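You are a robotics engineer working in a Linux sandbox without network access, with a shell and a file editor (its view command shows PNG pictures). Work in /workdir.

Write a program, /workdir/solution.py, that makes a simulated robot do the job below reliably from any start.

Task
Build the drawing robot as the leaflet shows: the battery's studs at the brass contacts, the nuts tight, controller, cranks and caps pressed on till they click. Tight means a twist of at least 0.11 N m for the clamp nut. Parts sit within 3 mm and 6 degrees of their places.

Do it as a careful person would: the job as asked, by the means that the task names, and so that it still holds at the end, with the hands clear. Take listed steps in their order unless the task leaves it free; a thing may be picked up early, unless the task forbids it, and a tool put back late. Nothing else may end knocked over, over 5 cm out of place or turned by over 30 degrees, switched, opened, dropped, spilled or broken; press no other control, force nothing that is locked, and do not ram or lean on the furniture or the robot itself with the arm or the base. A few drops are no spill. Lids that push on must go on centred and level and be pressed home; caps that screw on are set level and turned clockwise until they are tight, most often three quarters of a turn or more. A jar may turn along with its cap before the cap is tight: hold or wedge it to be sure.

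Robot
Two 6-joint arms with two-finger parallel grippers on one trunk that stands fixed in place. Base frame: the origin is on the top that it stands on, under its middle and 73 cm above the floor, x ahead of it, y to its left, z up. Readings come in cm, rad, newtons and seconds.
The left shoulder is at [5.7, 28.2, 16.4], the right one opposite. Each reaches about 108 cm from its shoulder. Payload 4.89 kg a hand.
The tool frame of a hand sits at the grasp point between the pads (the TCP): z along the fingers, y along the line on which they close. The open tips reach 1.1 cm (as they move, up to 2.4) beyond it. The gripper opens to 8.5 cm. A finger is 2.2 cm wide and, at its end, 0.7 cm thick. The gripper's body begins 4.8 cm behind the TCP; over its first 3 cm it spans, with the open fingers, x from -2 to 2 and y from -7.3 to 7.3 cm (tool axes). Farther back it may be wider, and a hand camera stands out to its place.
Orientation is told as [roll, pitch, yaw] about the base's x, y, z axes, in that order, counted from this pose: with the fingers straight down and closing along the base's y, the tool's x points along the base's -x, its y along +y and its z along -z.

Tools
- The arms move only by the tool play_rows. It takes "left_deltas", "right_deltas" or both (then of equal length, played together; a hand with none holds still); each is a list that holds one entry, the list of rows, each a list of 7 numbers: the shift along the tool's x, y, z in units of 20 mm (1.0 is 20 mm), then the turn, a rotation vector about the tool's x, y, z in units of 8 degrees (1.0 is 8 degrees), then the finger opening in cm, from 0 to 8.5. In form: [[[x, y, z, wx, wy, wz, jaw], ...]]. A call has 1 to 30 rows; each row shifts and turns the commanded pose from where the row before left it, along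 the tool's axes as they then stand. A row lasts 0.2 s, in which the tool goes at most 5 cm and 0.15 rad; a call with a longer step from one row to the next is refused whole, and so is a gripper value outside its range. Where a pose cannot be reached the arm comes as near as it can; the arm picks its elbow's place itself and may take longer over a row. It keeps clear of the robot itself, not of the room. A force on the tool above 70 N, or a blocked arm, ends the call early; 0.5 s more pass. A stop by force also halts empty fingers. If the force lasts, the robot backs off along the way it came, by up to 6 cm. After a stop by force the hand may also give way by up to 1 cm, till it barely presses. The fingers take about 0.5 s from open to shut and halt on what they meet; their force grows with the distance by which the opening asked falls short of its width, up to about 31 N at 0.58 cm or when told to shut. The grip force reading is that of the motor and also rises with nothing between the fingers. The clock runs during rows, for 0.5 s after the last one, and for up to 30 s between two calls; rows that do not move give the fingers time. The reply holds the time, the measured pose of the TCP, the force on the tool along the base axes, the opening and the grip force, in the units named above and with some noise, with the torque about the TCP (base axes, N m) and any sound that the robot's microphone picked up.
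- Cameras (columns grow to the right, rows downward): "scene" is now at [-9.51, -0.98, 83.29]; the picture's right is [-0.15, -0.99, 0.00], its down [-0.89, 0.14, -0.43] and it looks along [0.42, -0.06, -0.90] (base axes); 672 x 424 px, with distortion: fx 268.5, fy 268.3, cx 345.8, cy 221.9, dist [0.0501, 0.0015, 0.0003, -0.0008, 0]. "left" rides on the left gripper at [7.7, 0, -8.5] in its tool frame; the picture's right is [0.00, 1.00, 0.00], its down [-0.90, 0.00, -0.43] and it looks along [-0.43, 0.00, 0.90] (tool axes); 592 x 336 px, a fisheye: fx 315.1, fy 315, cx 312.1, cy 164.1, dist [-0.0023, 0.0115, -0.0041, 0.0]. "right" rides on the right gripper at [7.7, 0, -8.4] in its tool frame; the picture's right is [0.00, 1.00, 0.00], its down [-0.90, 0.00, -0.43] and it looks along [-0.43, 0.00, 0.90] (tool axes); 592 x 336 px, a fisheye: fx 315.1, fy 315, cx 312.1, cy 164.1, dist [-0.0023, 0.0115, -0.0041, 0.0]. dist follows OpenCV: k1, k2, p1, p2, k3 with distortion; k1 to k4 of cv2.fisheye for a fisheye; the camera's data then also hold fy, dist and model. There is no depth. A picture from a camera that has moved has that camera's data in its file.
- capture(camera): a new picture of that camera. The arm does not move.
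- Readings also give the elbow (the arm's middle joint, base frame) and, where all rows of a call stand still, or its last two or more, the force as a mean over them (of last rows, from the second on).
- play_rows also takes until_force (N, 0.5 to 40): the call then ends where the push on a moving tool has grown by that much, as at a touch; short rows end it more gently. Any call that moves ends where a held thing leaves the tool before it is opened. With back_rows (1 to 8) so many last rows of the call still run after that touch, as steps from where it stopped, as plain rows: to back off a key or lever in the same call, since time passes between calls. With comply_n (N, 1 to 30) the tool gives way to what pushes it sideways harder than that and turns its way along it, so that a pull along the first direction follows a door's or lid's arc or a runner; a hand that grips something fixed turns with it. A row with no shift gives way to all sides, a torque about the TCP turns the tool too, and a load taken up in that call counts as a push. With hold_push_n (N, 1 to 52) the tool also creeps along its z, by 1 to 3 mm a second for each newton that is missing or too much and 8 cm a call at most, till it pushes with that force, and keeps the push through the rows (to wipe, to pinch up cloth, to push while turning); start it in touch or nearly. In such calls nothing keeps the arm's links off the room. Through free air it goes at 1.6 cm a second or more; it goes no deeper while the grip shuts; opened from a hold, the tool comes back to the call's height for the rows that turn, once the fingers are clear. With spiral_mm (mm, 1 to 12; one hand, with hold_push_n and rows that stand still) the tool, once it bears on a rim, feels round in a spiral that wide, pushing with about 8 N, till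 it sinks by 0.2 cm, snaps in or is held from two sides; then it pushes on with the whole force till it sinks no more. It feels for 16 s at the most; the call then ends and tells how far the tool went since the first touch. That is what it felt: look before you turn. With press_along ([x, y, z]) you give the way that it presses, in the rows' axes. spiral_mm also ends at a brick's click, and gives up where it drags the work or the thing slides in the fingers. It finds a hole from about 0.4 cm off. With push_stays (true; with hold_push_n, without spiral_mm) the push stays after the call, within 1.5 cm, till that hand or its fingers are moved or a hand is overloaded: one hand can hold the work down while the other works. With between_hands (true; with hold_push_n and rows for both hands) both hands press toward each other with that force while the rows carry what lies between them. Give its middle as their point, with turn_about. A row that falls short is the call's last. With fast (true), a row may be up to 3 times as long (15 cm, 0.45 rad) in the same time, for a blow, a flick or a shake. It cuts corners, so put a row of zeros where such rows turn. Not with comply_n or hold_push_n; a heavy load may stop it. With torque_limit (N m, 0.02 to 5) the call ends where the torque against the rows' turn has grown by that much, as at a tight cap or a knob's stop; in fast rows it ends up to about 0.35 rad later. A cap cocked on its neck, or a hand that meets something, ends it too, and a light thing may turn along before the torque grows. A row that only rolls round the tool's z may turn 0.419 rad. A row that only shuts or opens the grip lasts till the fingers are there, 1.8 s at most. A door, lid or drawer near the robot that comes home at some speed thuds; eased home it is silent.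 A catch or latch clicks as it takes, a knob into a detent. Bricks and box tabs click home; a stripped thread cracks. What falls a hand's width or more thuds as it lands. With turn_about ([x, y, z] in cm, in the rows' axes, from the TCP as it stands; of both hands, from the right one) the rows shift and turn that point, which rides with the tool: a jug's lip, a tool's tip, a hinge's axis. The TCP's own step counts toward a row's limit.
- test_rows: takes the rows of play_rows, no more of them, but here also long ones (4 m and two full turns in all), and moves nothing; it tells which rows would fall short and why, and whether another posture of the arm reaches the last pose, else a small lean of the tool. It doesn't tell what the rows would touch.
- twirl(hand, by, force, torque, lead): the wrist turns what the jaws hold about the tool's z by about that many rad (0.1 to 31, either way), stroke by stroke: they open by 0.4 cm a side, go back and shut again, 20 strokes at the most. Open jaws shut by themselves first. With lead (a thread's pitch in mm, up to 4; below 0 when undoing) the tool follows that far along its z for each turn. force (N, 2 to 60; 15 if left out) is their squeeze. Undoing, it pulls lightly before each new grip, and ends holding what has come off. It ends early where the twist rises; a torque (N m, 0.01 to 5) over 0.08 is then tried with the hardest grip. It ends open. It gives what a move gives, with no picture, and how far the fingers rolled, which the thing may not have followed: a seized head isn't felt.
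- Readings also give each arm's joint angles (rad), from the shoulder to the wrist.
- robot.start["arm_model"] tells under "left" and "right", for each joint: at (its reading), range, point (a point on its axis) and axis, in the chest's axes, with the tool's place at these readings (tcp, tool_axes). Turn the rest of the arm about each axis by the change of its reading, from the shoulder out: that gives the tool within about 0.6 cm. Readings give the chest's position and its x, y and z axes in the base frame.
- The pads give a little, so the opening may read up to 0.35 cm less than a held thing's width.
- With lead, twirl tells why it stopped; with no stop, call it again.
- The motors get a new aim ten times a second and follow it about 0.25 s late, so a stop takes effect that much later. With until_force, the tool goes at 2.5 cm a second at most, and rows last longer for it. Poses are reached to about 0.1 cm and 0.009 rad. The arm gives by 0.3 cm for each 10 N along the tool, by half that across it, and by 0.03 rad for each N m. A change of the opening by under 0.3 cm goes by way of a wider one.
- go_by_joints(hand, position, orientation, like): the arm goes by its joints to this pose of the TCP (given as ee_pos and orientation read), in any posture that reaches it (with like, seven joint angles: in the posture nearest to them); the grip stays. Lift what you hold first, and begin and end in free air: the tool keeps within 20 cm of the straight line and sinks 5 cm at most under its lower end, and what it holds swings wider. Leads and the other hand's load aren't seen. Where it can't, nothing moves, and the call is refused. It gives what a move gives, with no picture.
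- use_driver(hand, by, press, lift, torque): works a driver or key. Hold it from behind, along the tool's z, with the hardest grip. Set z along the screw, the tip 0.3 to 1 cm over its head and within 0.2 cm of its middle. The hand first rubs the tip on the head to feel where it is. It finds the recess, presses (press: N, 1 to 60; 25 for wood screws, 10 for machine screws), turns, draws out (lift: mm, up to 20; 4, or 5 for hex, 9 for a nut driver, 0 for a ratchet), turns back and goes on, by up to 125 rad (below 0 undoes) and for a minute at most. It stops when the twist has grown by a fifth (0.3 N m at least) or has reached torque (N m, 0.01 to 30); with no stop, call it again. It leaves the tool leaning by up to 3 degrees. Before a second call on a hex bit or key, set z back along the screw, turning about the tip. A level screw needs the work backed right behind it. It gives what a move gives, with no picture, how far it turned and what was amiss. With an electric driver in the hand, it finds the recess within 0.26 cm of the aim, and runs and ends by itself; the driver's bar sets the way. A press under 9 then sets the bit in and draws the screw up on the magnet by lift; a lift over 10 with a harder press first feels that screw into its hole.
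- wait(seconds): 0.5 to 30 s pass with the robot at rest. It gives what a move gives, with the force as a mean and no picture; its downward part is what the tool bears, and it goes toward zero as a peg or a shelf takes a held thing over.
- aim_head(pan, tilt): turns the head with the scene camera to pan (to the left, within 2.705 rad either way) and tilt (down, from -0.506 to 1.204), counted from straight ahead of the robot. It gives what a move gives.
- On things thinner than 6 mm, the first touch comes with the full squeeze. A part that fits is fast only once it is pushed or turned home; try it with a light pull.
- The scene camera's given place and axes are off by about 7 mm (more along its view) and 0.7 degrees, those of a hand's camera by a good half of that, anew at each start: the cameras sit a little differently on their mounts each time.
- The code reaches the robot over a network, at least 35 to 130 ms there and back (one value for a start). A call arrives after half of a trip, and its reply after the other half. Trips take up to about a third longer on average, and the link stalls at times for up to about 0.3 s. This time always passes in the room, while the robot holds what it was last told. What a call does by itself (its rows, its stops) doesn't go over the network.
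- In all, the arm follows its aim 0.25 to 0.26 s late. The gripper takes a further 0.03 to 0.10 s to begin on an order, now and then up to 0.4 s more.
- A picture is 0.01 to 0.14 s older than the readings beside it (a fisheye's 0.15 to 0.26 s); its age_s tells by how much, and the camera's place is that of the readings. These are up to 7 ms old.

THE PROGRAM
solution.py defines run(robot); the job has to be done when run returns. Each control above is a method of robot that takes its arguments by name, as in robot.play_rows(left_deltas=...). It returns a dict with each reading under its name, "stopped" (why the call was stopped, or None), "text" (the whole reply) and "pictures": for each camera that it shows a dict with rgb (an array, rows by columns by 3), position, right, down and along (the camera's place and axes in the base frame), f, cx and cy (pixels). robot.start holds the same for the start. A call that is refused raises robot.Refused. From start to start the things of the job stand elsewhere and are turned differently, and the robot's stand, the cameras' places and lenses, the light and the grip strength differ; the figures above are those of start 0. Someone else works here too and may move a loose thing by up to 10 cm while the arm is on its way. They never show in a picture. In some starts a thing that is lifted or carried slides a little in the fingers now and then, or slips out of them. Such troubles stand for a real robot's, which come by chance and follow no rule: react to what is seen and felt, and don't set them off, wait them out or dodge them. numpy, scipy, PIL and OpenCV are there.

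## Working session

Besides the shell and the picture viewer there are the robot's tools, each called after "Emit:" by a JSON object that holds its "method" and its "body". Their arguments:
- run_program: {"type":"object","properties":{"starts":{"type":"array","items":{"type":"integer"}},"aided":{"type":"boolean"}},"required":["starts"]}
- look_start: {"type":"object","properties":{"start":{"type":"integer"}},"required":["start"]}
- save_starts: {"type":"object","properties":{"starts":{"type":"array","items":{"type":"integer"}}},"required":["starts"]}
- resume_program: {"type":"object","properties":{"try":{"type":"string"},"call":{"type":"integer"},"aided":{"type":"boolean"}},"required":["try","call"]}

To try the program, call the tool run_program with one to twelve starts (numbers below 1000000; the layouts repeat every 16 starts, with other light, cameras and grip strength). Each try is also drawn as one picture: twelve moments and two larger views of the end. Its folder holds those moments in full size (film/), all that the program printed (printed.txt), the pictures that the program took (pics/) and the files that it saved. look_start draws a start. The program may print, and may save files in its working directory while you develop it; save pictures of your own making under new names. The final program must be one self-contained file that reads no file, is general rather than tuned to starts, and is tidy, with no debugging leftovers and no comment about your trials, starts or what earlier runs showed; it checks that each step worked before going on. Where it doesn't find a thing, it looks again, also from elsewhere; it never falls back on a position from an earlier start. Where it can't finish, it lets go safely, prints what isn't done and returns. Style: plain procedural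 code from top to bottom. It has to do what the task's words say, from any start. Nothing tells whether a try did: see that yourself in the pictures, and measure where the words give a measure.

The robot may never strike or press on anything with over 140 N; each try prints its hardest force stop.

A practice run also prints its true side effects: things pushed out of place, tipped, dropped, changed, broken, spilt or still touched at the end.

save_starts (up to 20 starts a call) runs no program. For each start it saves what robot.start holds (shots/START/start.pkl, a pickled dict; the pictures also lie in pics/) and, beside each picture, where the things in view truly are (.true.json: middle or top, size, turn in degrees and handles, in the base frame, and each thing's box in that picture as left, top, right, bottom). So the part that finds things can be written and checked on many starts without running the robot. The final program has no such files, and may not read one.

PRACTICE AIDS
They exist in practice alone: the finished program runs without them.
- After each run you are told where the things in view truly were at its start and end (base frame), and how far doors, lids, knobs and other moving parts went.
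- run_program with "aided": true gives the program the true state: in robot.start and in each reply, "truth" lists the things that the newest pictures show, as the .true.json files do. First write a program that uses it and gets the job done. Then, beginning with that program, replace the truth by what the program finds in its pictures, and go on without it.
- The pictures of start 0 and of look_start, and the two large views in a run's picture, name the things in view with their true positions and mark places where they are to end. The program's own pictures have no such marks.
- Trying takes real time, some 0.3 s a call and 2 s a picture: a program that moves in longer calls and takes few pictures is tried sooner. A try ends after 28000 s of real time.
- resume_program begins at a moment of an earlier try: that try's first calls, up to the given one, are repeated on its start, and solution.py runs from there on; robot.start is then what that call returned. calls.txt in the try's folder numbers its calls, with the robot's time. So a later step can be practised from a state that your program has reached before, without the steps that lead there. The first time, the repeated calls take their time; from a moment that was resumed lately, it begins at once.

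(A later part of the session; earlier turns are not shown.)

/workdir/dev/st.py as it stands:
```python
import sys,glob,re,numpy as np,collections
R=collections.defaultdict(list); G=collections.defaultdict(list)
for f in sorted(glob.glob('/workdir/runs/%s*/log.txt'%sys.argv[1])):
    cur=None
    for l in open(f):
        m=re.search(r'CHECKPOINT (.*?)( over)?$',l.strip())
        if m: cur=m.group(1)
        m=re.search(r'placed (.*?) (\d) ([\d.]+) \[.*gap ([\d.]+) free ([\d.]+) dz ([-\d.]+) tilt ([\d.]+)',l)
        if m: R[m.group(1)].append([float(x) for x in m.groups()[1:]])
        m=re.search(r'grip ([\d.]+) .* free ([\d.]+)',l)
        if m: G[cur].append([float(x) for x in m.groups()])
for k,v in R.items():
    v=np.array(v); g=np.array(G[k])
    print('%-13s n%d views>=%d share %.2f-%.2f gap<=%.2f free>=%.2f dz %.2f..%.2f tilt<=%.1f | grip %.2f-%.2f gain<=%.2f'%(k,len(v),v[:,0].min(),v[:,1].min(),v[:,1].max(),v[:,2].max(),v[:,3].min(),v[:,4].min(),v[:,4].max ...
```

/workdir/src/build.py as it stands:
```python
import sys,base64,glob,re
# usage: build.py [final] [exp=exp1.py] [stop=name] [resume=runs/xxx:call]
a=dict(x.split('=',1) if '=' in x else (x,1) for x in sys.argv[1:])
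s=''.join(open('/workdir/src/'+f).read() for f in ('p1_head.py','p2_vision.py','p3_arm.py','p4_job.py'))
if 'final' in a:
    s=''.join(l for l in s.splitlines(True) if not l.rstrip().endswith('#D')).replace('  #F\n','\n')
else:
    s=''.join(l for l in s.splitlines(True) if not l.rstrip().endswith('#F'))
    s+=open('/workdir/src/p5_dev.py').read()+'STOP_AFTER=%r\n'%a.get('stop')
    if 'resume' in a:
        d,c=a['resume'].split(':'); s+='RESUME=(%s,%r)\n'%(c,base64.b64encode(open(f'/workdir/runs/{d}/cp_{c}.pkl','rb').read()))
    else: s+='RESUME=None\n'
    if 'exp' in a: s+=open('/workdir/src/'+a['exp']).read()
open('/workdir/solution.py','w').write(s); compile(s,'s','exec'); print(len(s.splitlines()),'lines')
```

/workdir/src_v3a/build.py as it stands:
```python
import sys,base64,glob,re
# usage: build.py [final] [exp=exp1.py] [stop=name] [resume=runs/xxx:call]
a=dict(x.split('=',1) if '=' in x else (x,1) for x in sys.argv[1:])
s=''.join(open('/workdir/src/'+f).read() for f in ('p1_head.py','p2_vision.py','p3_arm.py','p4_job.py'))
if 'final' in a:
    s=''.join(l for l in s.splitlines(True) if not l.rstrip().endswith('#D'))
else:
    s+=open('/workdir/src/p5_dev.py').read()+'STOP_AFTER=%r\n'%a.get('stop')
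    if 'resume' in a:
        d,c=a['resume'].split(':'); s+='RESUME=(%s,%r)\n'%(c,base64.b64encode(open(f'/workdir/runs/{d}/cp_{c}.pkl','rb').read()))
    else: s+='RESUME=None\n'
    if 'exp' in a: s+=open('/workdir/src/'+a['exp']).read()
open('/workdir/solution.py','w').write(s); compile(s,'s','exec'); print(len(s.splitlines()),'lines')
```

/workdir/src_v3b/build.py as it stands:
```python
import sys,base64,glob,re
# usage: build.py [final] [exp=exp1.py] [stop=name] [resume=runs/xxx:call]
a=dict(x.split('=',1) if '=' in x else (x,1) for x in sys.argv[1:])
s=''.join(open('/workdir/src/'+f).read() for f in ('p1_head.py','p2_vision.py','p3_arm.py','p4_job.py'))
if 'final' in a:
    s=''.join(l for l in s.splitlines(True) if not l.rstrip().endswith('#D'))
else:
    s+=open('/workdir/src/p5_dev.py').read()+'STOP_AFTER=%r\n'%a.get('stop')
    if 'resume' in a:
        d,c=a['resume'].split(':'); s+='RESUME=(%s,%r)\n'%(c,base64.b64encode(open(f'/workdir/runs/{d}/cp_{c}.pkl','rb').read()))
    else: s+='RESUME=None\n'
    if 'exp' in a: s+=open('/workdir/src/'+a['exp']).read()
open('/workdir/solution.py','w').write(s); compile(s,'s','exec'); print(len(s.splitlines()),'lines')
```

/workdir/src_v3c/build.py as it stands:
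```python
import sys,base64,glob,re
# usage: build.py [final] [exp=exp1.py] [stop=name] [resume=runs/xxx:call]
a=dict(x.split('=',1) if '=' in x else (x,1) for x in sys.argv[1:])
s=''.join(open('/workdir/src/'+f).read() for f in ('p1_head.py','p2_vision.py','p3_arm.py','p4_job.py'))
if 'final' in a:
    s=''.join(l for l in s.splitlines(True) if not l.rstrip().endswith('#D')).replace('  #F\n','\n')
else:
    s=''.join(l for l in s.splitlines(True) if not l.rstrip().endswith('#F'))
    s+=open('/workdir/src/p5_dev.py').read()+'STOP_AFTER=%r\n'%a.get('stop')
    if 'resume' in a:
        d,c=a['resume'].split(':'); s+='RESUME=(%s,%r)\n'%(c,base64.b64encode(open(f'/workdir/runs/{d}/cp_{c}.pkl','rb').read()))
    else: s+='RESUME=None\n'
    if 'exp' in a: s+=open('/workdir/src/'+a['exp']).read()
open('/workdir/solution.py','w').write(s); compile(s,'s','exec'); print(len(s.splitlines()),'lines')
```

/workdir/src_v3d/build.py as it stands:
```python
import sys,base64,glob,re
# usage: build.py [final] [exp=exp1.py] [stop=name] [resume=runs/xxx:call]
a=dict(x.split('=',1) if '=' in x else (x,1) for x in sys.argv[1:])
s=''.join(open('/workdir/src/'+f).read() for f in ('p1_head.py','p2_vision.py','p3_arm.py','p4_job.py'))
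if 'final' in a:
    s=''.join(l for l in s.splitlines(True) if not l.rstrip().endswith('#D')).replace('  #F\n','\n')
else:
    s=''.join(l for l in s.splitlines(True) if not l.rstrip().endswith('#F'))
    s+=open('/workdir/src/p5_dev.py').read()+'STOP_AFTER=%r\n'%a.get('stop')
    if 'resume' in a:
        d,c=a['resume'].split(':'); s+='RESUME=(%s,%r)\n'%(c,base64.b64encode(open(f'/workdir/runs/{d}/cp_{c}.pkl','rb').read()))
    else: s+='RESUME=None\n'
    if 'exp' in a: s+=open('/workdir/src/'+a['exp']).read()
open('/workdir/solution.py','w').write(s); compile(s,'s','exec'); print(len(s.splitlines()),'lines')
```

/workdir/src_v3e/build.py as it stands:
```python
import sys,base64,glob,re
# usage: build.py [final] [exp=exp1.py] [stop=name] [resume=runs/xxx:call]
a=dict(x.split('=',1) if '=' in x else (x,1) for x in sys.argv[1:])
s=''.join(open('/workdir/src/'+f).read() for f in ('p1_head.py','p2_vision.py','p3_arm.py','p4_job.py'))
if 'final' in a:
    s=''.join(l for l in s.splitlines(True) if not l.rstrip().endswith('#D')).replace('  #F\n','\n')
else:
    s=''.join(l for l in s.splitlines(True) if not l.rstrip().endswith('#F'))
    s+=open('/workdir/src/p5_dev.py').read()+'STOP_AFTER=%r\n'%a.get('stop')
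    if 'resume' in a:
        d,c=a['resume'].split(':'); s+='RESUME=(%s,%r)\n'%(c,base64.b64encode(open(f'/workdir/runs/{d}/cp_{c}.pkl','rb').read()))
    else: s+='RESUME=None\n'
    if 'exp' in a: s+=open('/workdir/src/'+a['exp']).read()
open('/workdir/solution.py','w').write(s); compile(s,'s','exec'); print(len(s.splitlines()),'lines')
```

Emit:
{"method": "run_program", "body": {"starts": [400,401,403,404,406,407,409,410,412,415,417,418]}}

```text
start 400: the program ran to its end; ended at 881 s after 536 calls; force stops 0; side effects: none; picture: runs/025_start400/film.png
truly, at the start (base frame, cm): blue servo middle [14.8, -7.1, 3.3], turned 45.0 degrees; blue link middle [4.9, -22.6, 1.4], turned -45.0 degrees; orange servo middle [38.2, 16.3, 3.3], turned 45.0 degrees; orange link middle [53.7, 26.2, 1.4], turned -45.0 degrees; servo bar middle [23.0, -31.5, 1.4], turned 45.0 degrees; elbow spacer middle [53.7, 16.3, 1.4], turned 45.0 degrees; drawing tile middle [52.3, 3.5, 1.5], turned 45.0 degrees; pen carriage middle [58.0, 10.6, 3.9], turned 45.0 degrees; plotter pen middle [62.9, 15.6, 5.6], turned 45.0 degrees; block battery middle [17.0, -26.9, 1.8], turned 135.0 degrees; plotter controller middle [27.2, -20.2, 1.7], turned 45.0 degrees; clamp nut middle [6.7, -13.1, 1.6], turned 45.0 degrees; clamp nut middle [44.2, 24.4, 1.6], turned 45.0 degrees; blue crank middle [19.6, -14.4, 2.3], turned 45.0 degrees; orange crank middle [45.5, 11.5, 2.8], turned 45.0 degrees; blue elbow cap middle [10.3, -18.7, 1.6], turned 45.0 degrees
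truly, at the end (base frame, cm): blue servo middle [26.5, 0.3, 4.2], turned 46.0 degrees; blue link middle [31.3, -5.7, 7.3], turned -1.0 degrees; orange servo middle [30.7, 4.6, 4.2], turned 44.0 degrees; orange link middle [36.8, -0.2, 8.3], turned -89.0 degrees; servo bar middle [27.7, 3.3, 5.9], turned 45.0 degrees; elbow spacer middle [36.7, 5.7, 7.2], turned 75.0 degrees; drawing tile middle [36.8, -5.7, 2.4], turned 45.0 degrees; pen carriage middle [36.9, -5.7, 6.0], turned 1.0 degrees; plotter pen middle [37.0, -5.7, 7.7], turned 16.0 degrees; block battery middle [41.2, -0.7, 2.7], turned 45.0 degrees; plotter controller middle [31.8, -10.1, 2.6], turned 45.0 degrees; clamp nut middle [23.4, -1.0, 7.1], turned 38.0 degrees; clamp nut middle [32.0, 7.6, 7.1], turned 28.0 degrees; blue crank middle [26.3, -2.8, 7.2], turned 46.0 degrees; orange crank middle [33.9, 4.9, 7.7], turned 44.0 degrees; blue elbow cap middle [25.4, -5.6, 8.5], turned 15.0 degrees

start 401: the program ran to its end; ended at 905 s after 497 calls; force stops 0; side effects: none; picture: runs/025_start401/film.png
truly, at the start (base frame, cm): blue servo middle [42.4, -20.5, 3.3], turned 135.0 degrees; blue link middle [58.0, -30.4, 1.4], turned 45.0 degrees; orange servo middle [19.1, 2.8, 3.3], turned 135.0 degrees; orange link middle [9.2, 18.4, 1.4], turned 45.0 degrees; servo bar middle [66.8, -12.4, 1.4], turned 135.0 degrees; elbow spacer middle [19.1, 18.4, 1.4], turned 135.0 degrees; drawing tile middle [31.8, 17.0, 1.5], turned 135.0 degrees; pen carriage middle [24.7, 22.6, 3.9], turned 135.0 degrees; plotter pen middle [19.8, 27.6, 5.6], turned 135.0 degrees; block battery middle [62.2, -18.4, 1.8], turned -135.0 degrees; plotter controller middle [55.5, -8.1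, 1.7], turned 135.0 degrees; clamp nut middle [48.4, -28.6, 1.6], turned 135.0 degrees; clamp nut middle [11.0, 8.8, 1.6], turned 135.0 degrees; blue crank middle [49.8, -15.8, 2.3], turned 135.0 degrees; orange crank middle [23.8, 10.2, 2.8], turned 135.0 degrees; blue elbow cap middle [54.1, -25.1, 1.6], turned 135.0 degrees
truly, at the end (base frame, cm): blue servo middle [34.9, -8.9, 4.2], turned 135.0 degrees; blue link middle [41.0, -4.1, 7.3], turned 89.0 degrees; orange servo middle [30.7, -4.6, 4.2], turned 135.0 degrees; orange link middle [35.5, 1.4, 8.3], turned 1.0 degrees; servo bar middle [31.9, -7.6, 5.9], turned 135.0 degrees; elbow spacer middle [29.5, 1.3, 7.2], turned 75.0 degrees; drawing tile middle [41.0, 1.4, 2.4], turned 135.0 degrees; pen carriage middle [41.1, 1.5, 6.0], turned 105.0 degrees; plotter pen middle [41.0, 1.5, 7.7], turned 105.0 degrees; block battery middle [36.0, 5.8, 2.7], turned 135.0 degrees; plotter controller middle [45.4, -3.5, 2.6], turned 135.0 degrees; clamp nut middle [36.3, -11.9, 7.1], turned 93.0 degrees; clamp nut middle [27.7, -3.3, 7.1], turned 80.0 degrees; blue crank middle [38.0, -9.1, 7.2], turned 135.0 degrees; orange crank middle [30.4, -1.4, 7.7], turned 135.0 degrees; blue elbow cap middle [40.8, -10.1, 8.5], turned 105.0 degrees

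start 403: the program ran to its end; ended at 959 s after 519 calls; force stops 0; side effects: none; picture: runs/025_start403/film.png
truly, at the start (base frame, cm): blue servo middle [21.9, 0.0, 3.3], turned 45.0 degrees; blue link middle [12.0, -15.5, 1.4], turned -45.0 degrees; orange servo middle [45.3, 23.3, 3.3], turned 45.0 degrees; orange link middle [60.8, 33.3, 1.4], turned -45.0 degrees; servo bar middle [30.1, -24.4, 1.4], turned 45.0 degrees; elbow spacer middle [60.8, 23.3, 1.4], turned 45.0 degrees; drawing tile middle [59.4, 10.6, 1.5], turned 45.0 degrees; pen carriage middle [65.1, 17.7, 3.9], turned 45.0 degrees; plotter pen middle [70.0, 22.6, 5.6], turned 45.0 degrees; block battery middle [24.0, -19.8, 1.8], turned 135.0 degrees; plotter controller middle [34.3, -13.1, 1.7], turned 45.0 degrees; clamp nut middle [13.8, -6.0, 1.6], turned 45.0 degrees; clamp nut middle [51.3, 31.5, 1.6], turned 45.0 degrees; blue crank middle [26.6, -7.3, 2.3], turned 45.0 degrees; orange crank middle [52.6, 18.6, 2.8], turned 45.0 degrees; blue elbow cap middle [17.3, -11.7, 1.6], turned 45.0 degrees
truly, at the end (base frame, cm): blue servo middle [33.5, 7.5, 4.2], turned 45.0 degrees; blue link middle [38.4, 1.5, 7.3], turned -1.0 degrees; orange servo middle [37.8, 11.7, 4.2], turned 45.0 degrees; orange link middle [43.9, 6.9, 8.3], turned -89.0 degrees; servo bar middle [34.8, 10.4, 5.9], turned 46.0 degrees; elbow spacer middle [43.7, 12.9, 7.2], turned 61.0 degrees; drawing tile middle [43.8, 1.4, 2.4], turned 45.0 degrees; pen carriage middle [44.0, 1.4, 6.0], turned 90.0 degrees; plotter pen middle [44.0, 1.4, 7.7], turned 130.0 degrees; block battery middle [48.2, 6.3, 2.7], turned 45.0 degrees; plotter controller middle [38.9, -3.0, 2.6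], turned 45.0 degrees; clamp nut middle [30.5, 6.1, 7.1], turned 30.0 degrees; clamp nut middle [39.1, 14.7, 7.1], turned 31.0 degrees; blue crank middle [33.3, 4.3, 7.2], turned 46.0 degrees; orange crank middle [41.0, 12.0, 7.7], turned 45.0 degrees; blue elbow cap middle [32.4, 1.6, 8.5], turned 75.0 degrees

start 404: the program ran to its end; ended at 906 s after 528 calls; force stops 0; side effects: none; picture: runs/025_start404/film.png
truly, at the start (base frame, cm): blue servo middle [14.8, -7.1, 3.3], turned 45.0 degrees; blue link middle [4.9, -22.6, 1.4], turned -45.0 degrees; orange servo middle [38.2, 16.3, 3.3], turned 45.0 degrees; orange link middle [53.7, 26.2, 1.4], turned -45.0 degrees; servo bar middle [23.0, -31.5, 1.4], turned 45.0 degrees; elbow spacer middle [53.7, 16.3, 1.4], turned 45.0 degrees; drawing tile middle [52.3, 3.5, 1.5], turned 45.0 degrees; pen carriage middle [58.0, 10.6, 3.9], turned 45.0 degrees; plotter pen middle [62.9, 15.6, 5.6], turned 45.0 degrees; block battery middle [17.0, -26.9, 1.8], turned 135.0 degrees; plotter controller middle [27.2, -20.2, 1.7], turned 45.0 degrees; clamp nut middle [6.7, -13.1, 1.6], turned 45.0 degrees; clamp nut middle [44.2, 24.4, 1.6], turned 45.0 degrees; blue crank middle [19.6, -14.4, 2.3], turned 45.0 degrees; orange crank middle [45.5, 11.5, 2.8], turned 45.0 degrees; blue elbow cap middle [10.3, -18.7, 1.6], turned 45.0 degrees
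truly, at the end (base frame, cm): blue servo middle [26.5, 0.3, 4.2], turned 46.0 degrees; blue link middle [31.4, -5.7, 7.3], turned -1.0 degrees; orange servo middle [30.7, 4.7, 4.2], turned 44.0 degrees; orange link middle [36.8, -0.2, 8.3], turned -88.0 degrees; servo bar middle [27.8, 3.3, 5.9], turned 45.0 degrees; elbow spacer middle [36.6, 5.8, 7.3], turned 76.0 degrees; drawing tile middle [36.7, -5.7, 2.4], turned 45.0 degrees; pen carriage middle [36.9, -5.7, 6.0], turned 1.0 degrees; plotter pen middle [36.8, -5.7, 7.7], turned 105.0 degrees; block battery middle [41.1, -0.8, 2.7], turned 45.0 degrees; plotter controller middle [31.8, -10.1, 2.6], turned 45.0 degrees; clamp nut middle [23.4, -1.0, 7.1], turned 17.0 degrees; clamp nut middle [32.0, 7.7, 7.1], turned 58.0 degrees; blue crank middle [26.3, -2.8, 7.2], turned 46.0 degrees; orange crank middle [33.8, 4.9, 7.7], turned 45.0 degrees; blue elbow cap middle [25.4, -5.6, 8.5], turned 61.0 degrees

start 406: the program ran to its end; ended at 905 s after 523 calls; force stops 0; side effects: none; picture: runs/025_start406/film.png
truly, at the start (base frame, cm): blue servo middle [14.8, -7.1, 3.3], turned 45.0 degrees; blue link middle [4.9, -22.6, 1.4], turned -45.0 degrees; orange servo middle [38.2, 16.3, 3.3], turned 45.0 degrees; orange link middle [53.7, 26.2, 1.4], turned -45.0 degrees; servo bar middle [23.0, -31.5, 1.4], turned 45.0 degrees; elbow spacer middle [53.7, 16.3, 1.4], turned 45.0 degrees; drawing tile middle [52.3, 3.5, 1.5], turned 45.0 degrees; pen carriage middle [58.0, 10.6, 3.9], turned 45.0 degrees; plotter pen middle [62.9, 15.6, 5.6], turned 45.0 degrees; block battery middle [17.0, -26.9, 1.8], turned 135.0 degrees; plotter controller middle [27.2, -20.2, 1.7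], turned 45.0 degrees; clamp nut middle [6.7, -13.1, 1.6], turned 45.0 degrees; clamp nut middle [44.2, 24.4, 1.6], turned 45.0 degrees; blue crank middle [19.6, -14.4, 2.3], turned 45.0 degrees; orange crank middle [45.5, 11.5, 2.8], turned 45.0 degrees; blue elbow cap middle [10.3, -18.7, 1.6], turned 45.0 degrees
truly, at the end (base frame, cm): blue servo middle [26.5, 0.3, 4.2], turned 46.0 degrees; blue link middle [31.3, -5.7, 7.3], turned -1.0 degrees; orange servo middle [30.8, 4.6, 4.2], turned 44.0 degrees; orange link middle [36.8, -0.2, 8.3], turned -89.0 degrees; servo bar middle [27.7, 3.3, 5.9], turned 45.0 degrees; elbow spacer middle [36.7, 5.8, 7.2], turned 93.0 degrees; drawing tile middle [36.8, -5.8, 2.4], turned 45.0 degrees; pen carriage middle [36.8, -5.8, 6.0], turned 15.0 degrees; plotter pen middle [36.8, -5.8, 7.7], turned 103.0 degrees; block battery middle [41.1, -0.8, 2.7], turned 45.0 degrees; plotter controller middle [31.8, -10.1, 2.6], turned 45.0 degrees; clamp nut middle [23.4, -1.0, 7.1], turned 28.0 degrees; clamp nut middle [32.1, 7.6, 7.1], turned 31.0 degrees; blue crank middle [26.3, -2.8, 7.2], turned 45.0 degrees; orange crank middle [33.9, 4.8, 7.7], turned 45.0 degrees; blue elbow cap middle [25.3, -5.6, 8.5], turned 45.0 degrees

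start 407: the program ran to its end; ended at 938 s after 560 calls; force stops 0; side effects: none; picture: runs/025_start407/film.png
truly, at the start (base frame, cm): blue servo middle [21.9, 0.0, 3.3], turned 45.0 degrees; blue link middle [12.0, -15.5, 1.4], turned -45.0 degrees; orange servo middle [45.3, 23.3, 3.3], turned 45.0 degrees; orange link middle [60.8, 33.3, 1.4], turned -45.0 degrees; servo bar middle [30.1, -24.4, 1.4], turned 45.0 degrees; elbow spacer middle [60.8, 23.3, 1.4], turned 45.0 degrees; drawing tile middle [59.4, 10.6, 1.5], turned 45.0 degrees; pen carriage middle [65.1, 17.7, 3.9], turned 45.0 degrees; plotter pen middle [70.0, 22.6, 5.6], turned 45.0 degrees; block battery middle [24.0, -19.8, 1.8], turned 135.0 degrees; plotter controller middle [34.3, -13.1, 1.7], turned 45.0 degrees; clamp nut middle [13.8, -6.0, 1.6], turned 45.0 degrees; clamp nut middle [51.3, 31.5, 1.6], turned 45.0 degrees; blue crank middle [26.6, -7.3, 2.3], turned 45.0 degrees; orange crank middle [52.6, 18.6, 2.8], turned 45.0 degrees; blue elbow cap middle [17.3, -11.7, 1.6], turned 45.0 degrees
truly, at the end (base frame, cm): blue servo middle [33.5, 7.4, 4.2], turned 46.0 degrees; blue link middle [38.3, 1.4, 7.3], turned -1.0 degrees; orange servo middle [37.8, 11.7, 4.2], turned 45.0 degrees; orange link middle [43.8, 6.9, 8.3], turned -90.0 degrees; servo bar middle [34.8, 10.5, 5.9], turned 45.0 degrees; elbow spacer middle [43.7, 12.9, 7.2], turned 76.0 degrees; drawing tile middle [43.8, 1.4, 2.4], turned -45.0 degrees; pen carriage middle [43.8, 1.3, 6.0], turned 2.0 degrees; plotter pen middle [43.9, 1.3, 7.7], turned 105.0 degrees; block battery middle [48.2, 6.3, 2.7], turned 45.0 degrees; plotter controller middle [38.9, -3.0, 2.6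], turned 45.0 degrees; clamp nut middle [30.5, 6.1, 7.1], turned 31.0 degrees; clamp nut middle [39.1, 14.7, 7.1], turned 32.0 degrees; blue crank middle [33.3, 4.3, 7.2], turned 45.0 degrees; orange crank middle [41.0, 12.0, 7.7], turned 45.0 degrees; blue elbow cap middle [32.4, 1.6, 8.5], turned 75.0 degrees

start 409: the program ran to its end; ended at 956 s after 554 calls; force stops 0; side effects: none; picture: runs/025_start409/film.png
truly, at the start (base frame, cm): blue servo middle [21.9, 0.0, 3.3], turned 45.0 degrees; blue link middle [12.0, -15.5, 1.4], turned -45.0 degrees; orange servo middle [45.3, 23.3, 3.3], turned 45.0 degrees; orange link middle [60.8, 33.3, 1.4], turned -45.0 degrees; servo bar middle [30.1, -24.4, 1.4], turned 45.0 degrees; elbow spacer middle [60.8, 23.3, 1.4], turned 45.0 degrees; drawing tile middle [59.4, 10.6, 1.5], turned 45.0 degrees; pen carriage middle [65.1, 17.7, 3.9], turned 45.0 degrees; plotter pen middle [70.0, 22.6, 5.6], turned 45.0 degrees; block battery middle [24.0, -19.8, 1.8], turned 135.0 degrees; plotter controller middle [34.3, -13.1, 1.7], turned 45.0 degrees; clamp nut middle [13.8, -6.0, 1.6], turned 45.0 degrees; clamp nut middle [51.3, 31.5, 1.6], turned 45.0 degrees; blue crank middle [26.6, -7.3, 2.3], turned 45.0 degrees; orange crank middle [52.6, 18.6, 2.8], turned 45.0 degrees; blue elbow cap middle [17.3, -11.7, 1.6], turned 45.0 degrees
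truly, at the end (base frame, cm): blue servo middle [33.5, 7.4, 4.2], turned 46.0 degrees; blue link middle [38.4, 1.4, 7.3], turned 0.0 degrees; orange servo middle [37.8, 11.7, 4.2], turned 44.0 degrees; orange link middle [43.8, 6.9, 8.3], turned -89.0 degrees; servo bar middle [34.7, 10.4, 5.9], turned 45.0 degrees; elbow spacer middle [43.7, 12.9, 7.2], turned 75.0 degrees; drawing tile middle [43.8, 1.3, 2.4], turned 45.0 degrees; pen carriage middle [43.9, 1.3, 6.0], turned 73.0 degrees; plotter pen middle [43.9, 1.3, 7.7], turned 104.0 degrees; block battery middle [48.2, 6.3, 2.7], turned 45.0 degrees; plotter controller middle [38.9, -3.0, 2.6], turned 45.0 degrees; clamp nut middle [30.5, 6.1, 7.1], turned 32.0 degrees; clamp nut middle [39.1, 14.7, 7.1], turned 49.0 degrees; blue crank middle [33.3, 4.3, 7.2], turned 46.0 degrees; orange crank middle [40.9, 12.0, 7.7], turned 45.0 degrees; blue elbow cap middle [32.4, 1.5, 8.5], turned 75.0 degrees

start 410: the program ran to its end; ended at 916 s after 514 calls; force stops 0; side effects: none; picture: runs/025_start410/film.png
truly, at the start (base frame, cm): blue servo middle [14.8, -7.1, 3.3], turned 45.0 degrees; blue link middle [4.9, -22.6, 1.4], turned -45.0 degrees; orange servo middle [38.2, 16.3, 3.3], turned 45.0 degrees; orange link middle [53.7, 26.2, 1.4], turned -45.0 degrees; servo bar middle [23.0, -31.5, 1.4], turned 45.0 degrees; elbow spacer middle [53.7, 16.3, 1.4], turned 45.0 degrees; drawing tile middle [52.3, 3.5, 1.5], turned 45.0 degrees; pen carriage middle [58.0, 10.6, 3.9], turned 45.0 degrees; plotter pen middle [62.9, 15.6, 5.6], turned 45.0 degrees; block battery middle [17.0, -26.9, 1.8], turned 135.0 degrees; plotter controller middle [27.2, -20.2, 1.7], turned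 45.0 degrees; clamp nut middle [6.7, -13.1, 1.6], turned 45.0 degrees; clamp nut middle [44.2, 24.4, 1.6], turned 45.0 degrees; blue crank middle [19.6, -14.4, 2.3], turned 45.0 degrees; orange crank middle [45.5, 11.5, 2.8], turned 45.0 degrees; blue elbow cap middle [10.3, -18.7, 1.6], turned 45.0 degrees
truly, at the end (base frame, cm): blue servo middle [26.5, 0.3, 4.2], turned 45.0 degrees; blue link middle [31.3, -5.7, 7.3], turned -1.0 degrees; orange servo middle [30.8, 4.6, 4.2], turned 44.0 degrees; orange link middle [36.8, -0.2, 8.3], turned -90.0 degrees; servo bar middle [27.7, 3.4, 5.9], turned 45.0 degrees; elbow spacer middle [36.7, 5.7, 7.2], turned 75.0 degrees; drawing tile middle [36.8, -5.7, 2.4], turned 45.0 degrees; pen carriage middle [36.8, -5.8, 6.0], turned 76.0 degrees; plotter pen middle [36.8, -5.8, 7.7], turned 120.0 degrees; block battery middle [41.2, -0.8, 2.7], turned 45.0 degrees; plotter controller middle [31.9, -10.1, 2.6], turned 45.0 degrees; clamp nut middle [23.5, -1.0, 7.1], turned 32.0 degrees; clamp nut middle [32.1, 7.6, 7.1], turned 5.0 degrees; blue crank middle [26.3, -2.8, 7.2], turned 45.0 degrees; orange crank middle [34.0, 4.8, 7.7], turned 44.0 degrees; blue elbow cap middle [25.3, -5.6, 8.5], turned 60.0 degrees

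start 412: the program ran to its end; ended at 930 s after 514 calls; force stops 0; side effects: none; picture: runs/025_start412/film.png
truly, at the start (base frame, cm): blue servo middle [14.8, -7.1, 3.3], turned 45.0 degrees; blue link middle [4.9, -22.6, 1.4], turned -45.0 degrees; orange servo middle [38.2, 16.3, 3.3], turned 45.0 degrees; orange link middle [53.7, 26.2, 1.4], turned -45.0 degrees; servo bar middle [23.0, -31.5, 1.4], turned 45.0 degrees; elbow spacer middle [53.7, 16.3, 1.4], turned 45.0 degrees; drawing tile middle [52.3, 3.5, 1.5], turned 45.0 degrees; pen carriage middle [58.0, 10.6, 3.9], turned 45.0 degrees; plotter pen middle [62.9, 15.6, 5.6], turned 45.0 degrees; block battery middle [17.0, -26.9, 1.8], turned 135.0 degrees; plotter controller middle [27.2, -20.2, 1.7], turned 45.0 degrees; clamp nut middle [6.7, -13.1, 1.6], turned 45.0 degrees; clamp nut middle [44.2, 24.4, 1.6], turned 45.0 degrees; blue crank middle [19.6, -14.4, 2.3], turned 45.0 degrees; orange crank middle [45.5, 11.5, 2.8], turned 45.0 degrees; blue elbow cap middle [10.3, -18.7, 1.6], turned 45.0 degrees
truly, at the end (base frame, cm): blue servo middle [26.5, 0.4, 4.2], turned 46.0 degrees; blue link middle [31.3, -5.6, 7.3], turned -1.0 degrees; orange servo middle [30.7, 4.7, 4.2], turned 44.0 degrees; orange link middle [36.7, -0.2, 8.3], turned -90.0 degrees; servo bar middle [27.9, 3.3, 5.9], turned 45.0 degrees; elbow spacer middle [36.7, 5.8, 7.2], turned 75.0 degrees; drawing tile middle [36.8, -5.7, 2.4], turned 45.0 degrees; pen carriage middle [36.7, -5.7, 6.0], turned -1.0 degrees; plotter pen middle [36.7, -5.8, 7.7], turned 106.0 degrees; block battery middle [41.2, -0.7, 2.7], turned 45.0 degrees; plotter controller middle [31.8, -10.1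, 2.6], turned 45.0 degrees; clamp nut middle [23.4, -1.0, 7.1], turned 32.0 degrees; clamp nut middle [32.1, 7.7, 7.1], turned 4.0 degrees; blue crank middle [26.3, -2.8, 7.2], turned 46.0 degrees; orange crank middle [33.9, 4.9, 7.7], turned 44.0 degrees; blue elbow cap middle [25.4, -5.5, 8.5], turned 45.0 degrees

start 415: the program ran to its end; ended at 959 s after 597 calls; force stops 0; side effects: none; picture: runs/025_start415/film.png
truly, at the start (base frame, cm): blue servo middle [14.8, -7.1, 3.3], turned 45.0 degrees; blue link middle [4.9, -22.6, 1.4], turned -45.0 degrees; orange servo middle [38.2, 16.3, 3.3], turned 45.0 degrees; orange link middle [53.7, 26.2, 1.4], turned -45.0 degrees; servo bar middle [23.0, -31.5, 1.4], turned 45.0 degrees; elbow spacer middle [53.7, 16.3, 1.4], turned 45.0 degrees; drawing tile middle [52.3, 3.5, 1.5], turned 45.0 degrees; pen carriage middle [58.0, 10.6, 3.9], turned 45.0 degrees; plotter pen middle [62.9, 15.6, 5.6], turned 45.0 degrees; block battery middle [17.0, -26.9, 1.8], turned 135.0 degrees; plotter controller middle [27.2, -20.2, 1.7], turned 45.0 degrees; clamp nut middle [6.7, -13.1, 1.6], turned 45.0 degrees; clamp nut middle [44.2, 24.4, 1.6], turned 45.0 degrees; blue crank middle [19.6, -14.4, 2.3], turned 45.0 degrees; orange crank middle [45.5, 11.5, 2.8], turned 45.0 degrees; blue elbow cap middle [10.3, -18.7, 1.6], turned 45.0 degrees
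truly, at the end (base frame, cm): blue servo middle [26.4, 0.4, 4.2], turned 45.0 degrees; blue link middle [31.2, -5.7, 7.3], turned -1.0 degrees; orange servo middle [30.7, 4.6, 4.2], turned 45.0 degrees; orange link middle [36.7, -0.2, 8.3], turned -89.0 degrees; servo bar middle [27.7, 3.3, 5.9], turned 45.0 degrees; elbow spacer middle [36.6, 5.8, 7.3], turned 75.0 degrees; drawing tile middle [36.8, -5.7, 2.4], turned 45.0 degrees; pen carriage middle [36.8, -5.7, 6.0], turned 27.0 degrees; plotter pen middle [36.8, -5.8, 7.7], turned 15.0 degrees; block battery middle [41.1, -0.7, 2.7], turned 45.0 degrees; plotter controller middle [31.8, -10.1, 2.6], turned 45.0 degrees; clamp nut middle [23.4, -1.0, 7.1], turned 30.0 degrees; clamp nut middle [32.0, 7.6, 7.1], turned 31.0 degrees; blue crank middle [26.2, -2.7, 7.2], turned 45.0 degrees; orange crank middle [33.8, 4.9, 7.7], turned 45.0 degrees; blue elbow cap middle [25.2, -5.5, 8.5], turned 13.0 degrees

start 417: the program ran to its end; ended at 894 s after 519 calls; force stops 0; side effects: none; picture: runs/025_start417/film.png
truly, at the start (base frame, cm): blue servo middle [42.4, -20.5, 3.3], turned 135.0 degrees; blue link middle [58.0, -30.4, 1.4], turned 45.0 degrees; orange servo middle [19.1, 2.8, 3.3], turned 135.0 degrees; orange link middle [9.2, 18.4, 1.4], turned 45.0 degrees; servo bar middle [66.8, -12.4, 1.4], turned 135.0 degrees; elbow spacer middle [19.1, 18.4, 1.4], turned 135.0 degrees; drawing tile middle [31.8, 17.0, 1.5], turned 135.0 degrees; pen carriage middle [24.7, 22.6, 3.9], turned 135.0 degrees; plotter pen middle [19.8, 27.6, 5.6], turned 135.0 degrees; block battery middle [62.2, -18.4, 1.8], turned -135.0 degrees; plotter controller middle [55.5, -8.1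, 1.7], turned 135.0 degrees; clamp nut middle [48.4, -28.6, 1.6], turned 135.0 degrees; clamp nut middle [11.0, 8.8, 1.6], turned 135.0 degrees; blue crank middle [49.8, -15.8, 2.3], turned 135.0 degrees; orange crank middle [23.8, 10.2, 2.8], turned 135.0 degrees; blue elbow cap middle [54.1, -25.1, 1.6], turned 135.0 degrees
truly, at the end (base frame, cm): blue servo middle [35.0, -8.8, 4.2], turned 135.0 degrees; blue link middle [41.0, -4.1, 7.3], turned 89.0 degrees; orange servo middle [30.7, -4.6, 4.2], turned 134.0 degrees; orange link middle [35.5, 1.4, 8.3], turned 0.0 degrees; servo bar middle [31.9, -7.6, 5.9], turned 135.0 degrees; elbow spacer middle [29.5, 1.3, 7.2], turned -122.0 degrees; drawing tile middle [41.0, 1.5, 2.4], turned 135.0 degrees; pen carriage middle [41.1, 1.4, 6.0], turned 90.0 degrees; plotter pen middle [41.1, 1.4, 7.7], turned 45.0 degrees; block battery middle [36.1, 5.9, 2.7], turned 135.0 degrees; plotter controller middle [45.4, -3.5, 2.6], turned 135.0 degrees; clamp nut middle [36.3, -11.9, 7.1], turned 91.0 degrees; clamp nut middle [27.7, -3.3, 7.1], turned 72.0 degrees; blue crank middle [38.1, -9.1, 7.2], turned 135.0 degrees; orange crank middle [30.4, -1.4, 7.7], turned 135.0 degrees; blue elbow cap middle [40.9, -10.0, 8.5], turned 105.0 degrees

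start 418: the program ran to its end; ended at 994 s after 562 calls; force stops 0; side effects: none; picture: runs/025_start418/film.png
truly, at the start (base frame, cm): blue servo middle [14.8, -7.1, 3.3], turned 45.0 degrees; blue link middle [4.9, -22.6, 1.4], turned -45.0 degrees; orange servo middle [38.2, 16.3, 3.3], turned 45.0 degrees; orange link middle [53.7, 26.2, 1.4], turned -45.0 degrees; servo bar middle [23.0, -31.5, 1.4], turned 45.0 degrees; elbow spacer middle [53.7, 16.3, 1.4], turned 45.0 degrees; drawing tile middle [52.3, 3.5, 1.5], turned 45.0 degrees; pen carriage middle [58.0, 10.6, 3.9], turned 45.0 degrees; plotter pen middle [62.9, 15.6, 5.6], turned 45.0 degrees; block battery middle [17.0, -26.9, 1.8], turned 135.0 degrees; plotter controller middle [27.2, -20.2, 1.7], turned 45.0 degrees; clamp nut middle [6.7, -13.1, 1.6], turned 45.0 degrees; clamp nut middle [44.2, 24.4, 1.6], turned 45.0 degrees; blue crank middle [19.6, -14.4, 2.3], turned 45.0 degrees; orange crank middle [45.5, 11.5, 2.8], turned 45.0 degrees; blue elbow cap middle [10.3, -18.7, 1.6], turned 45.0 degrees
truly, at the end (base frame, cm): blue servo middle [26.5, 0.4, 4.2], turned 45.0 degrees; blue link middle [31.3, -5.6, 7.3], turned -1.0 degrees; orange servo middle [30.8, 4.7, 4.2], turned 44.0 degrees; orange link middle [36.8, -0.1, 8.3], turned -89.0 degrees; servo bar middle [27.8, 3.4, 5.9], turned 45.0 degrees; elbow spacer middle [36.7, 5.8, 7.2], turned 75.0 degrees; drawing tile middle [36.8, -5.7, 2.4], turned 45.0 degrees; pen carriage middle [36.9, -5.7, 6.0], turned 91.0 degrees; plotter pen middle [36.8, -5.7, 7.7], turned -15.0 degrees; block battery middle [41.2, -0.7, 2.7], turned 45.0 degrees; plotter controller middle [31.9, -10.1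, 2.6], turned 45.0 degrees; clamp nut middle [23.4, -1.0, 7.1], turned 36.0 degrees; clamp nut middle [32.1, 7.7, 7.1], turned 87.0 degrees; blue crank middle [26.3, -2.7, 7.2], turned 46.0 degrees; orange crank middle [33.9, 4.9, 7.7], turned 44.0 degrees; blue elbow cap middle [25.4, -5.5, 8.5], turned 12.0 degrees
```

```bash
cd /workdir; grep '!!!!\|rescue' runs/025_*/log.txt | sed 's/\[(.*)\]//; s/runs.025_start//; s/.log.txt//' | cut -c1-90; for d in runs/025_*; do echo -n "$(basename $d | cut -c10-): snaps $(grep -c 'snap' $d/log.txt) tight $(grep -c 'torque asked for' $d/log.txt) | "; done; echo; grep -h 'torque asked' runs/025_start400/log.txt | cut -c1-420; grep -h snap runs/025_start400/log.txt | cut -c1-200; grep -h ' turned ' runs/025_*/log.txt | awk '{printf "%s/%s ",$4,$5}'; echo; python3 dev/st.py 025 2>&1 | head -0; grep -h 'placed orange cap' runs/025_*/log.txt | cut -c1-110; cat runs/025_*/printed.txt | head
```

```text
401:66 84s !!!! LOST battery 0.0 [-23.04  -6.41   6.25  74.61]
403:73 95s !!!! LOST battery 0.0 [-25.91  -6.43   6.26 114.48]
403:274 656s !!!! not gripped -0.129
406:282 619s !!!! not home
407:49 61s !!!! LOST tile 0.01 [ 0.07 -5.78  6.03  0.3 ]
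407:63 81s rescue tile lean 0 roll 0 cam 0.0 w 5.3 6.9
409:201 397s !!!! not gripped 0.017
409:343 716s !!!! LOST blue link 0.01 [-14.22   4.78   8.09 -55.98]
412:211 432s !!!! LOST second nut 0.0 [ 9.38  7.72  6.52 -2.49]
417:40 54s !!!! not gripped -0.219
417:298 639s !!!! slid
417:313 656s !!!! not home
418:69 89s !!!! not gripped -0.014
418:92 120s rescue battery lean 15 roll 0 cam -0.259 w 4.8 6.4
418:193 259s !!!! LOST blue servo 0.01 [-3.48  6.06  6.21  0.32]
400: snaps 5 tight 2 | 401: snaps 5 tight 2 | 403: snaps 5 tight 2 | 404: snaps 5 tight 2 | 406: snaps 5 tight 2 | 407: snaps 5 tight 2 | 409: snaps 5 tight 2 | 410: snaps 5 tight 2 | 412: snaps 5 tight 2 | 415: snaps 5 tight 2 | 417: snaps 5 tight 2 | 418: snaps 5 tight 2 | 
205 366s    TEXT twirl fingers rolled: 0.716 | strokes: 2 | stopped: the twist at the wrist rose to the torque asked for
232 484s    TEXT twirl fingers rolled: 16.65 | strokes: 8 | stopped: the twist at the wrist rose to the torque asked for
105 132s    TEXT play_rows heard: snap
257 580s    TEXT play_rows heard: snap
281 607s    TEXT play_rows heard: snap
475 813s    TEXT play_rows heard: snap
500 842s    TEXT play_rows heard: snap
38.176/0.56 38.118/0.6 38.176/0.51 38.118/0.28 38.101/0.47 38.176/0.67 38.293/0.77 38.118/0.53 38.118/0.48 38.176/0.44 38.176/0.21 38.176/0.42 38.176/0.42 40.387/0.42 38.176/0.46 38.293/0.36 38.176/0.53 38.176/0.41 38.118/0.61 38.176/0.5 38.176/0.58 38.118/0.36 38.013/0.57 38.118/0.55 
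485 824s placed orange cap 3 0.98 [ 8.08  2.63  7.   15.23] gap 0.12 free 0.96 dz 0.07 tilt 0.4 
450 845s placed orange cap 3 0.94 [ 8.04  2.77  7.   74.85] gap 0.11 free 0.94 dz 0.02 tilt 1.0 
468 899s placed orange cap 3 0.95 [  8.12   2.7    7.   -45.28] gap 0.07 free 0.99 dz 0.01 tilt 0.9 
480 854s placed orange cap 3 0.89 [  8.07   2.76   7.   -44.66] gap 0.06 free 0.89 dz -0.02 tilt 1.3 
476 851s placed orange cap 3 0.94 [ 8.1   2.61  7.   -0.17] gap 0.09 free 0.94 dz 0.04 tilt 0.8 
507 880s placed orange cap 3 0.99 [  7.99   2.66   7.   -44.88] gap 0.02 free 0.99 dz 0.08 tilt 0.2 
504 900s placed orange cap 3 0.96 [ 8.1   2.69  7.   29.88] gap 0.04 free 0.95 dz 0.07 tilt 0.4 
467 862s placed orange cap 3 0.75 [  8.08   2.55   7.   120.16] gap 0.09 free 0.81 dz -0.11 tilt 2.1 
461 870s placed orange cap 3 0.85 [  8.11   2.63   7.   -90.04] gap 0.04 free 0.86 dz 0.04 tilt 1.4 
538 892s placed orange cap 3 0.96 [8.15 2.74 7.   0.15] gap 0.10 free 0.94 dz 0.10 tilt 0.6 
472 842s placed orange cap 3 0.74 [  8.29   2.63   7.   149.99] gap 0.28 free 0.84 dz 0.18 tilt 1.7 
516 938s placed orange cap 3 0.96 [  8.14   2.7    7.   -29.96] gap 0.08 free 0.97 dz 0.01 tilt 0.9 
```

View /workdir/runs/025_start418/film.png

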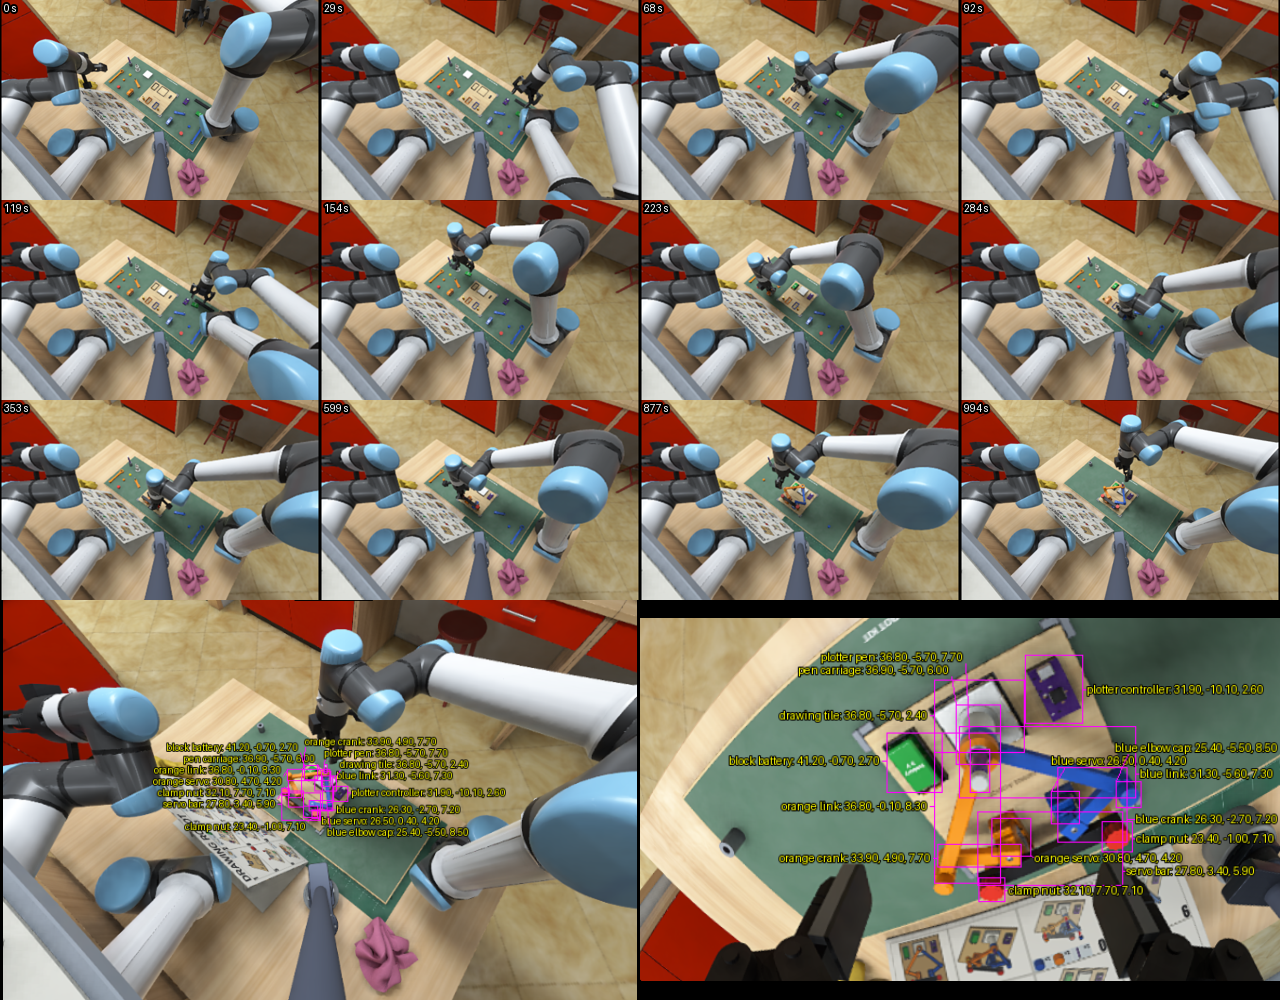

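```bash
cd /workdir/src && python3 build.py final && cd /workdir && wc -l solution.py && grep -nE 'note\(|status\(|S\.dbg|#D|#F|open\(|imread|imwrite|pickle|np\.load|truth' solution.py; awk 'length>120' solution.py | wc -l; python3 -m py_compile solution.py && echo ok; python3 -m pyflakes solution.py 2>&1 | head; grep -nE 'print\(' solution.py
```

```text
1656 lines
1656 solution.py
0
ok
python3.13: No module named pyflakes
1628:        print('The pen stands more than 3 mm off the middle of the tile.')
1654:        print(f'Stopped: {trouble}. Not done: {", ".join(undone)}.')
```

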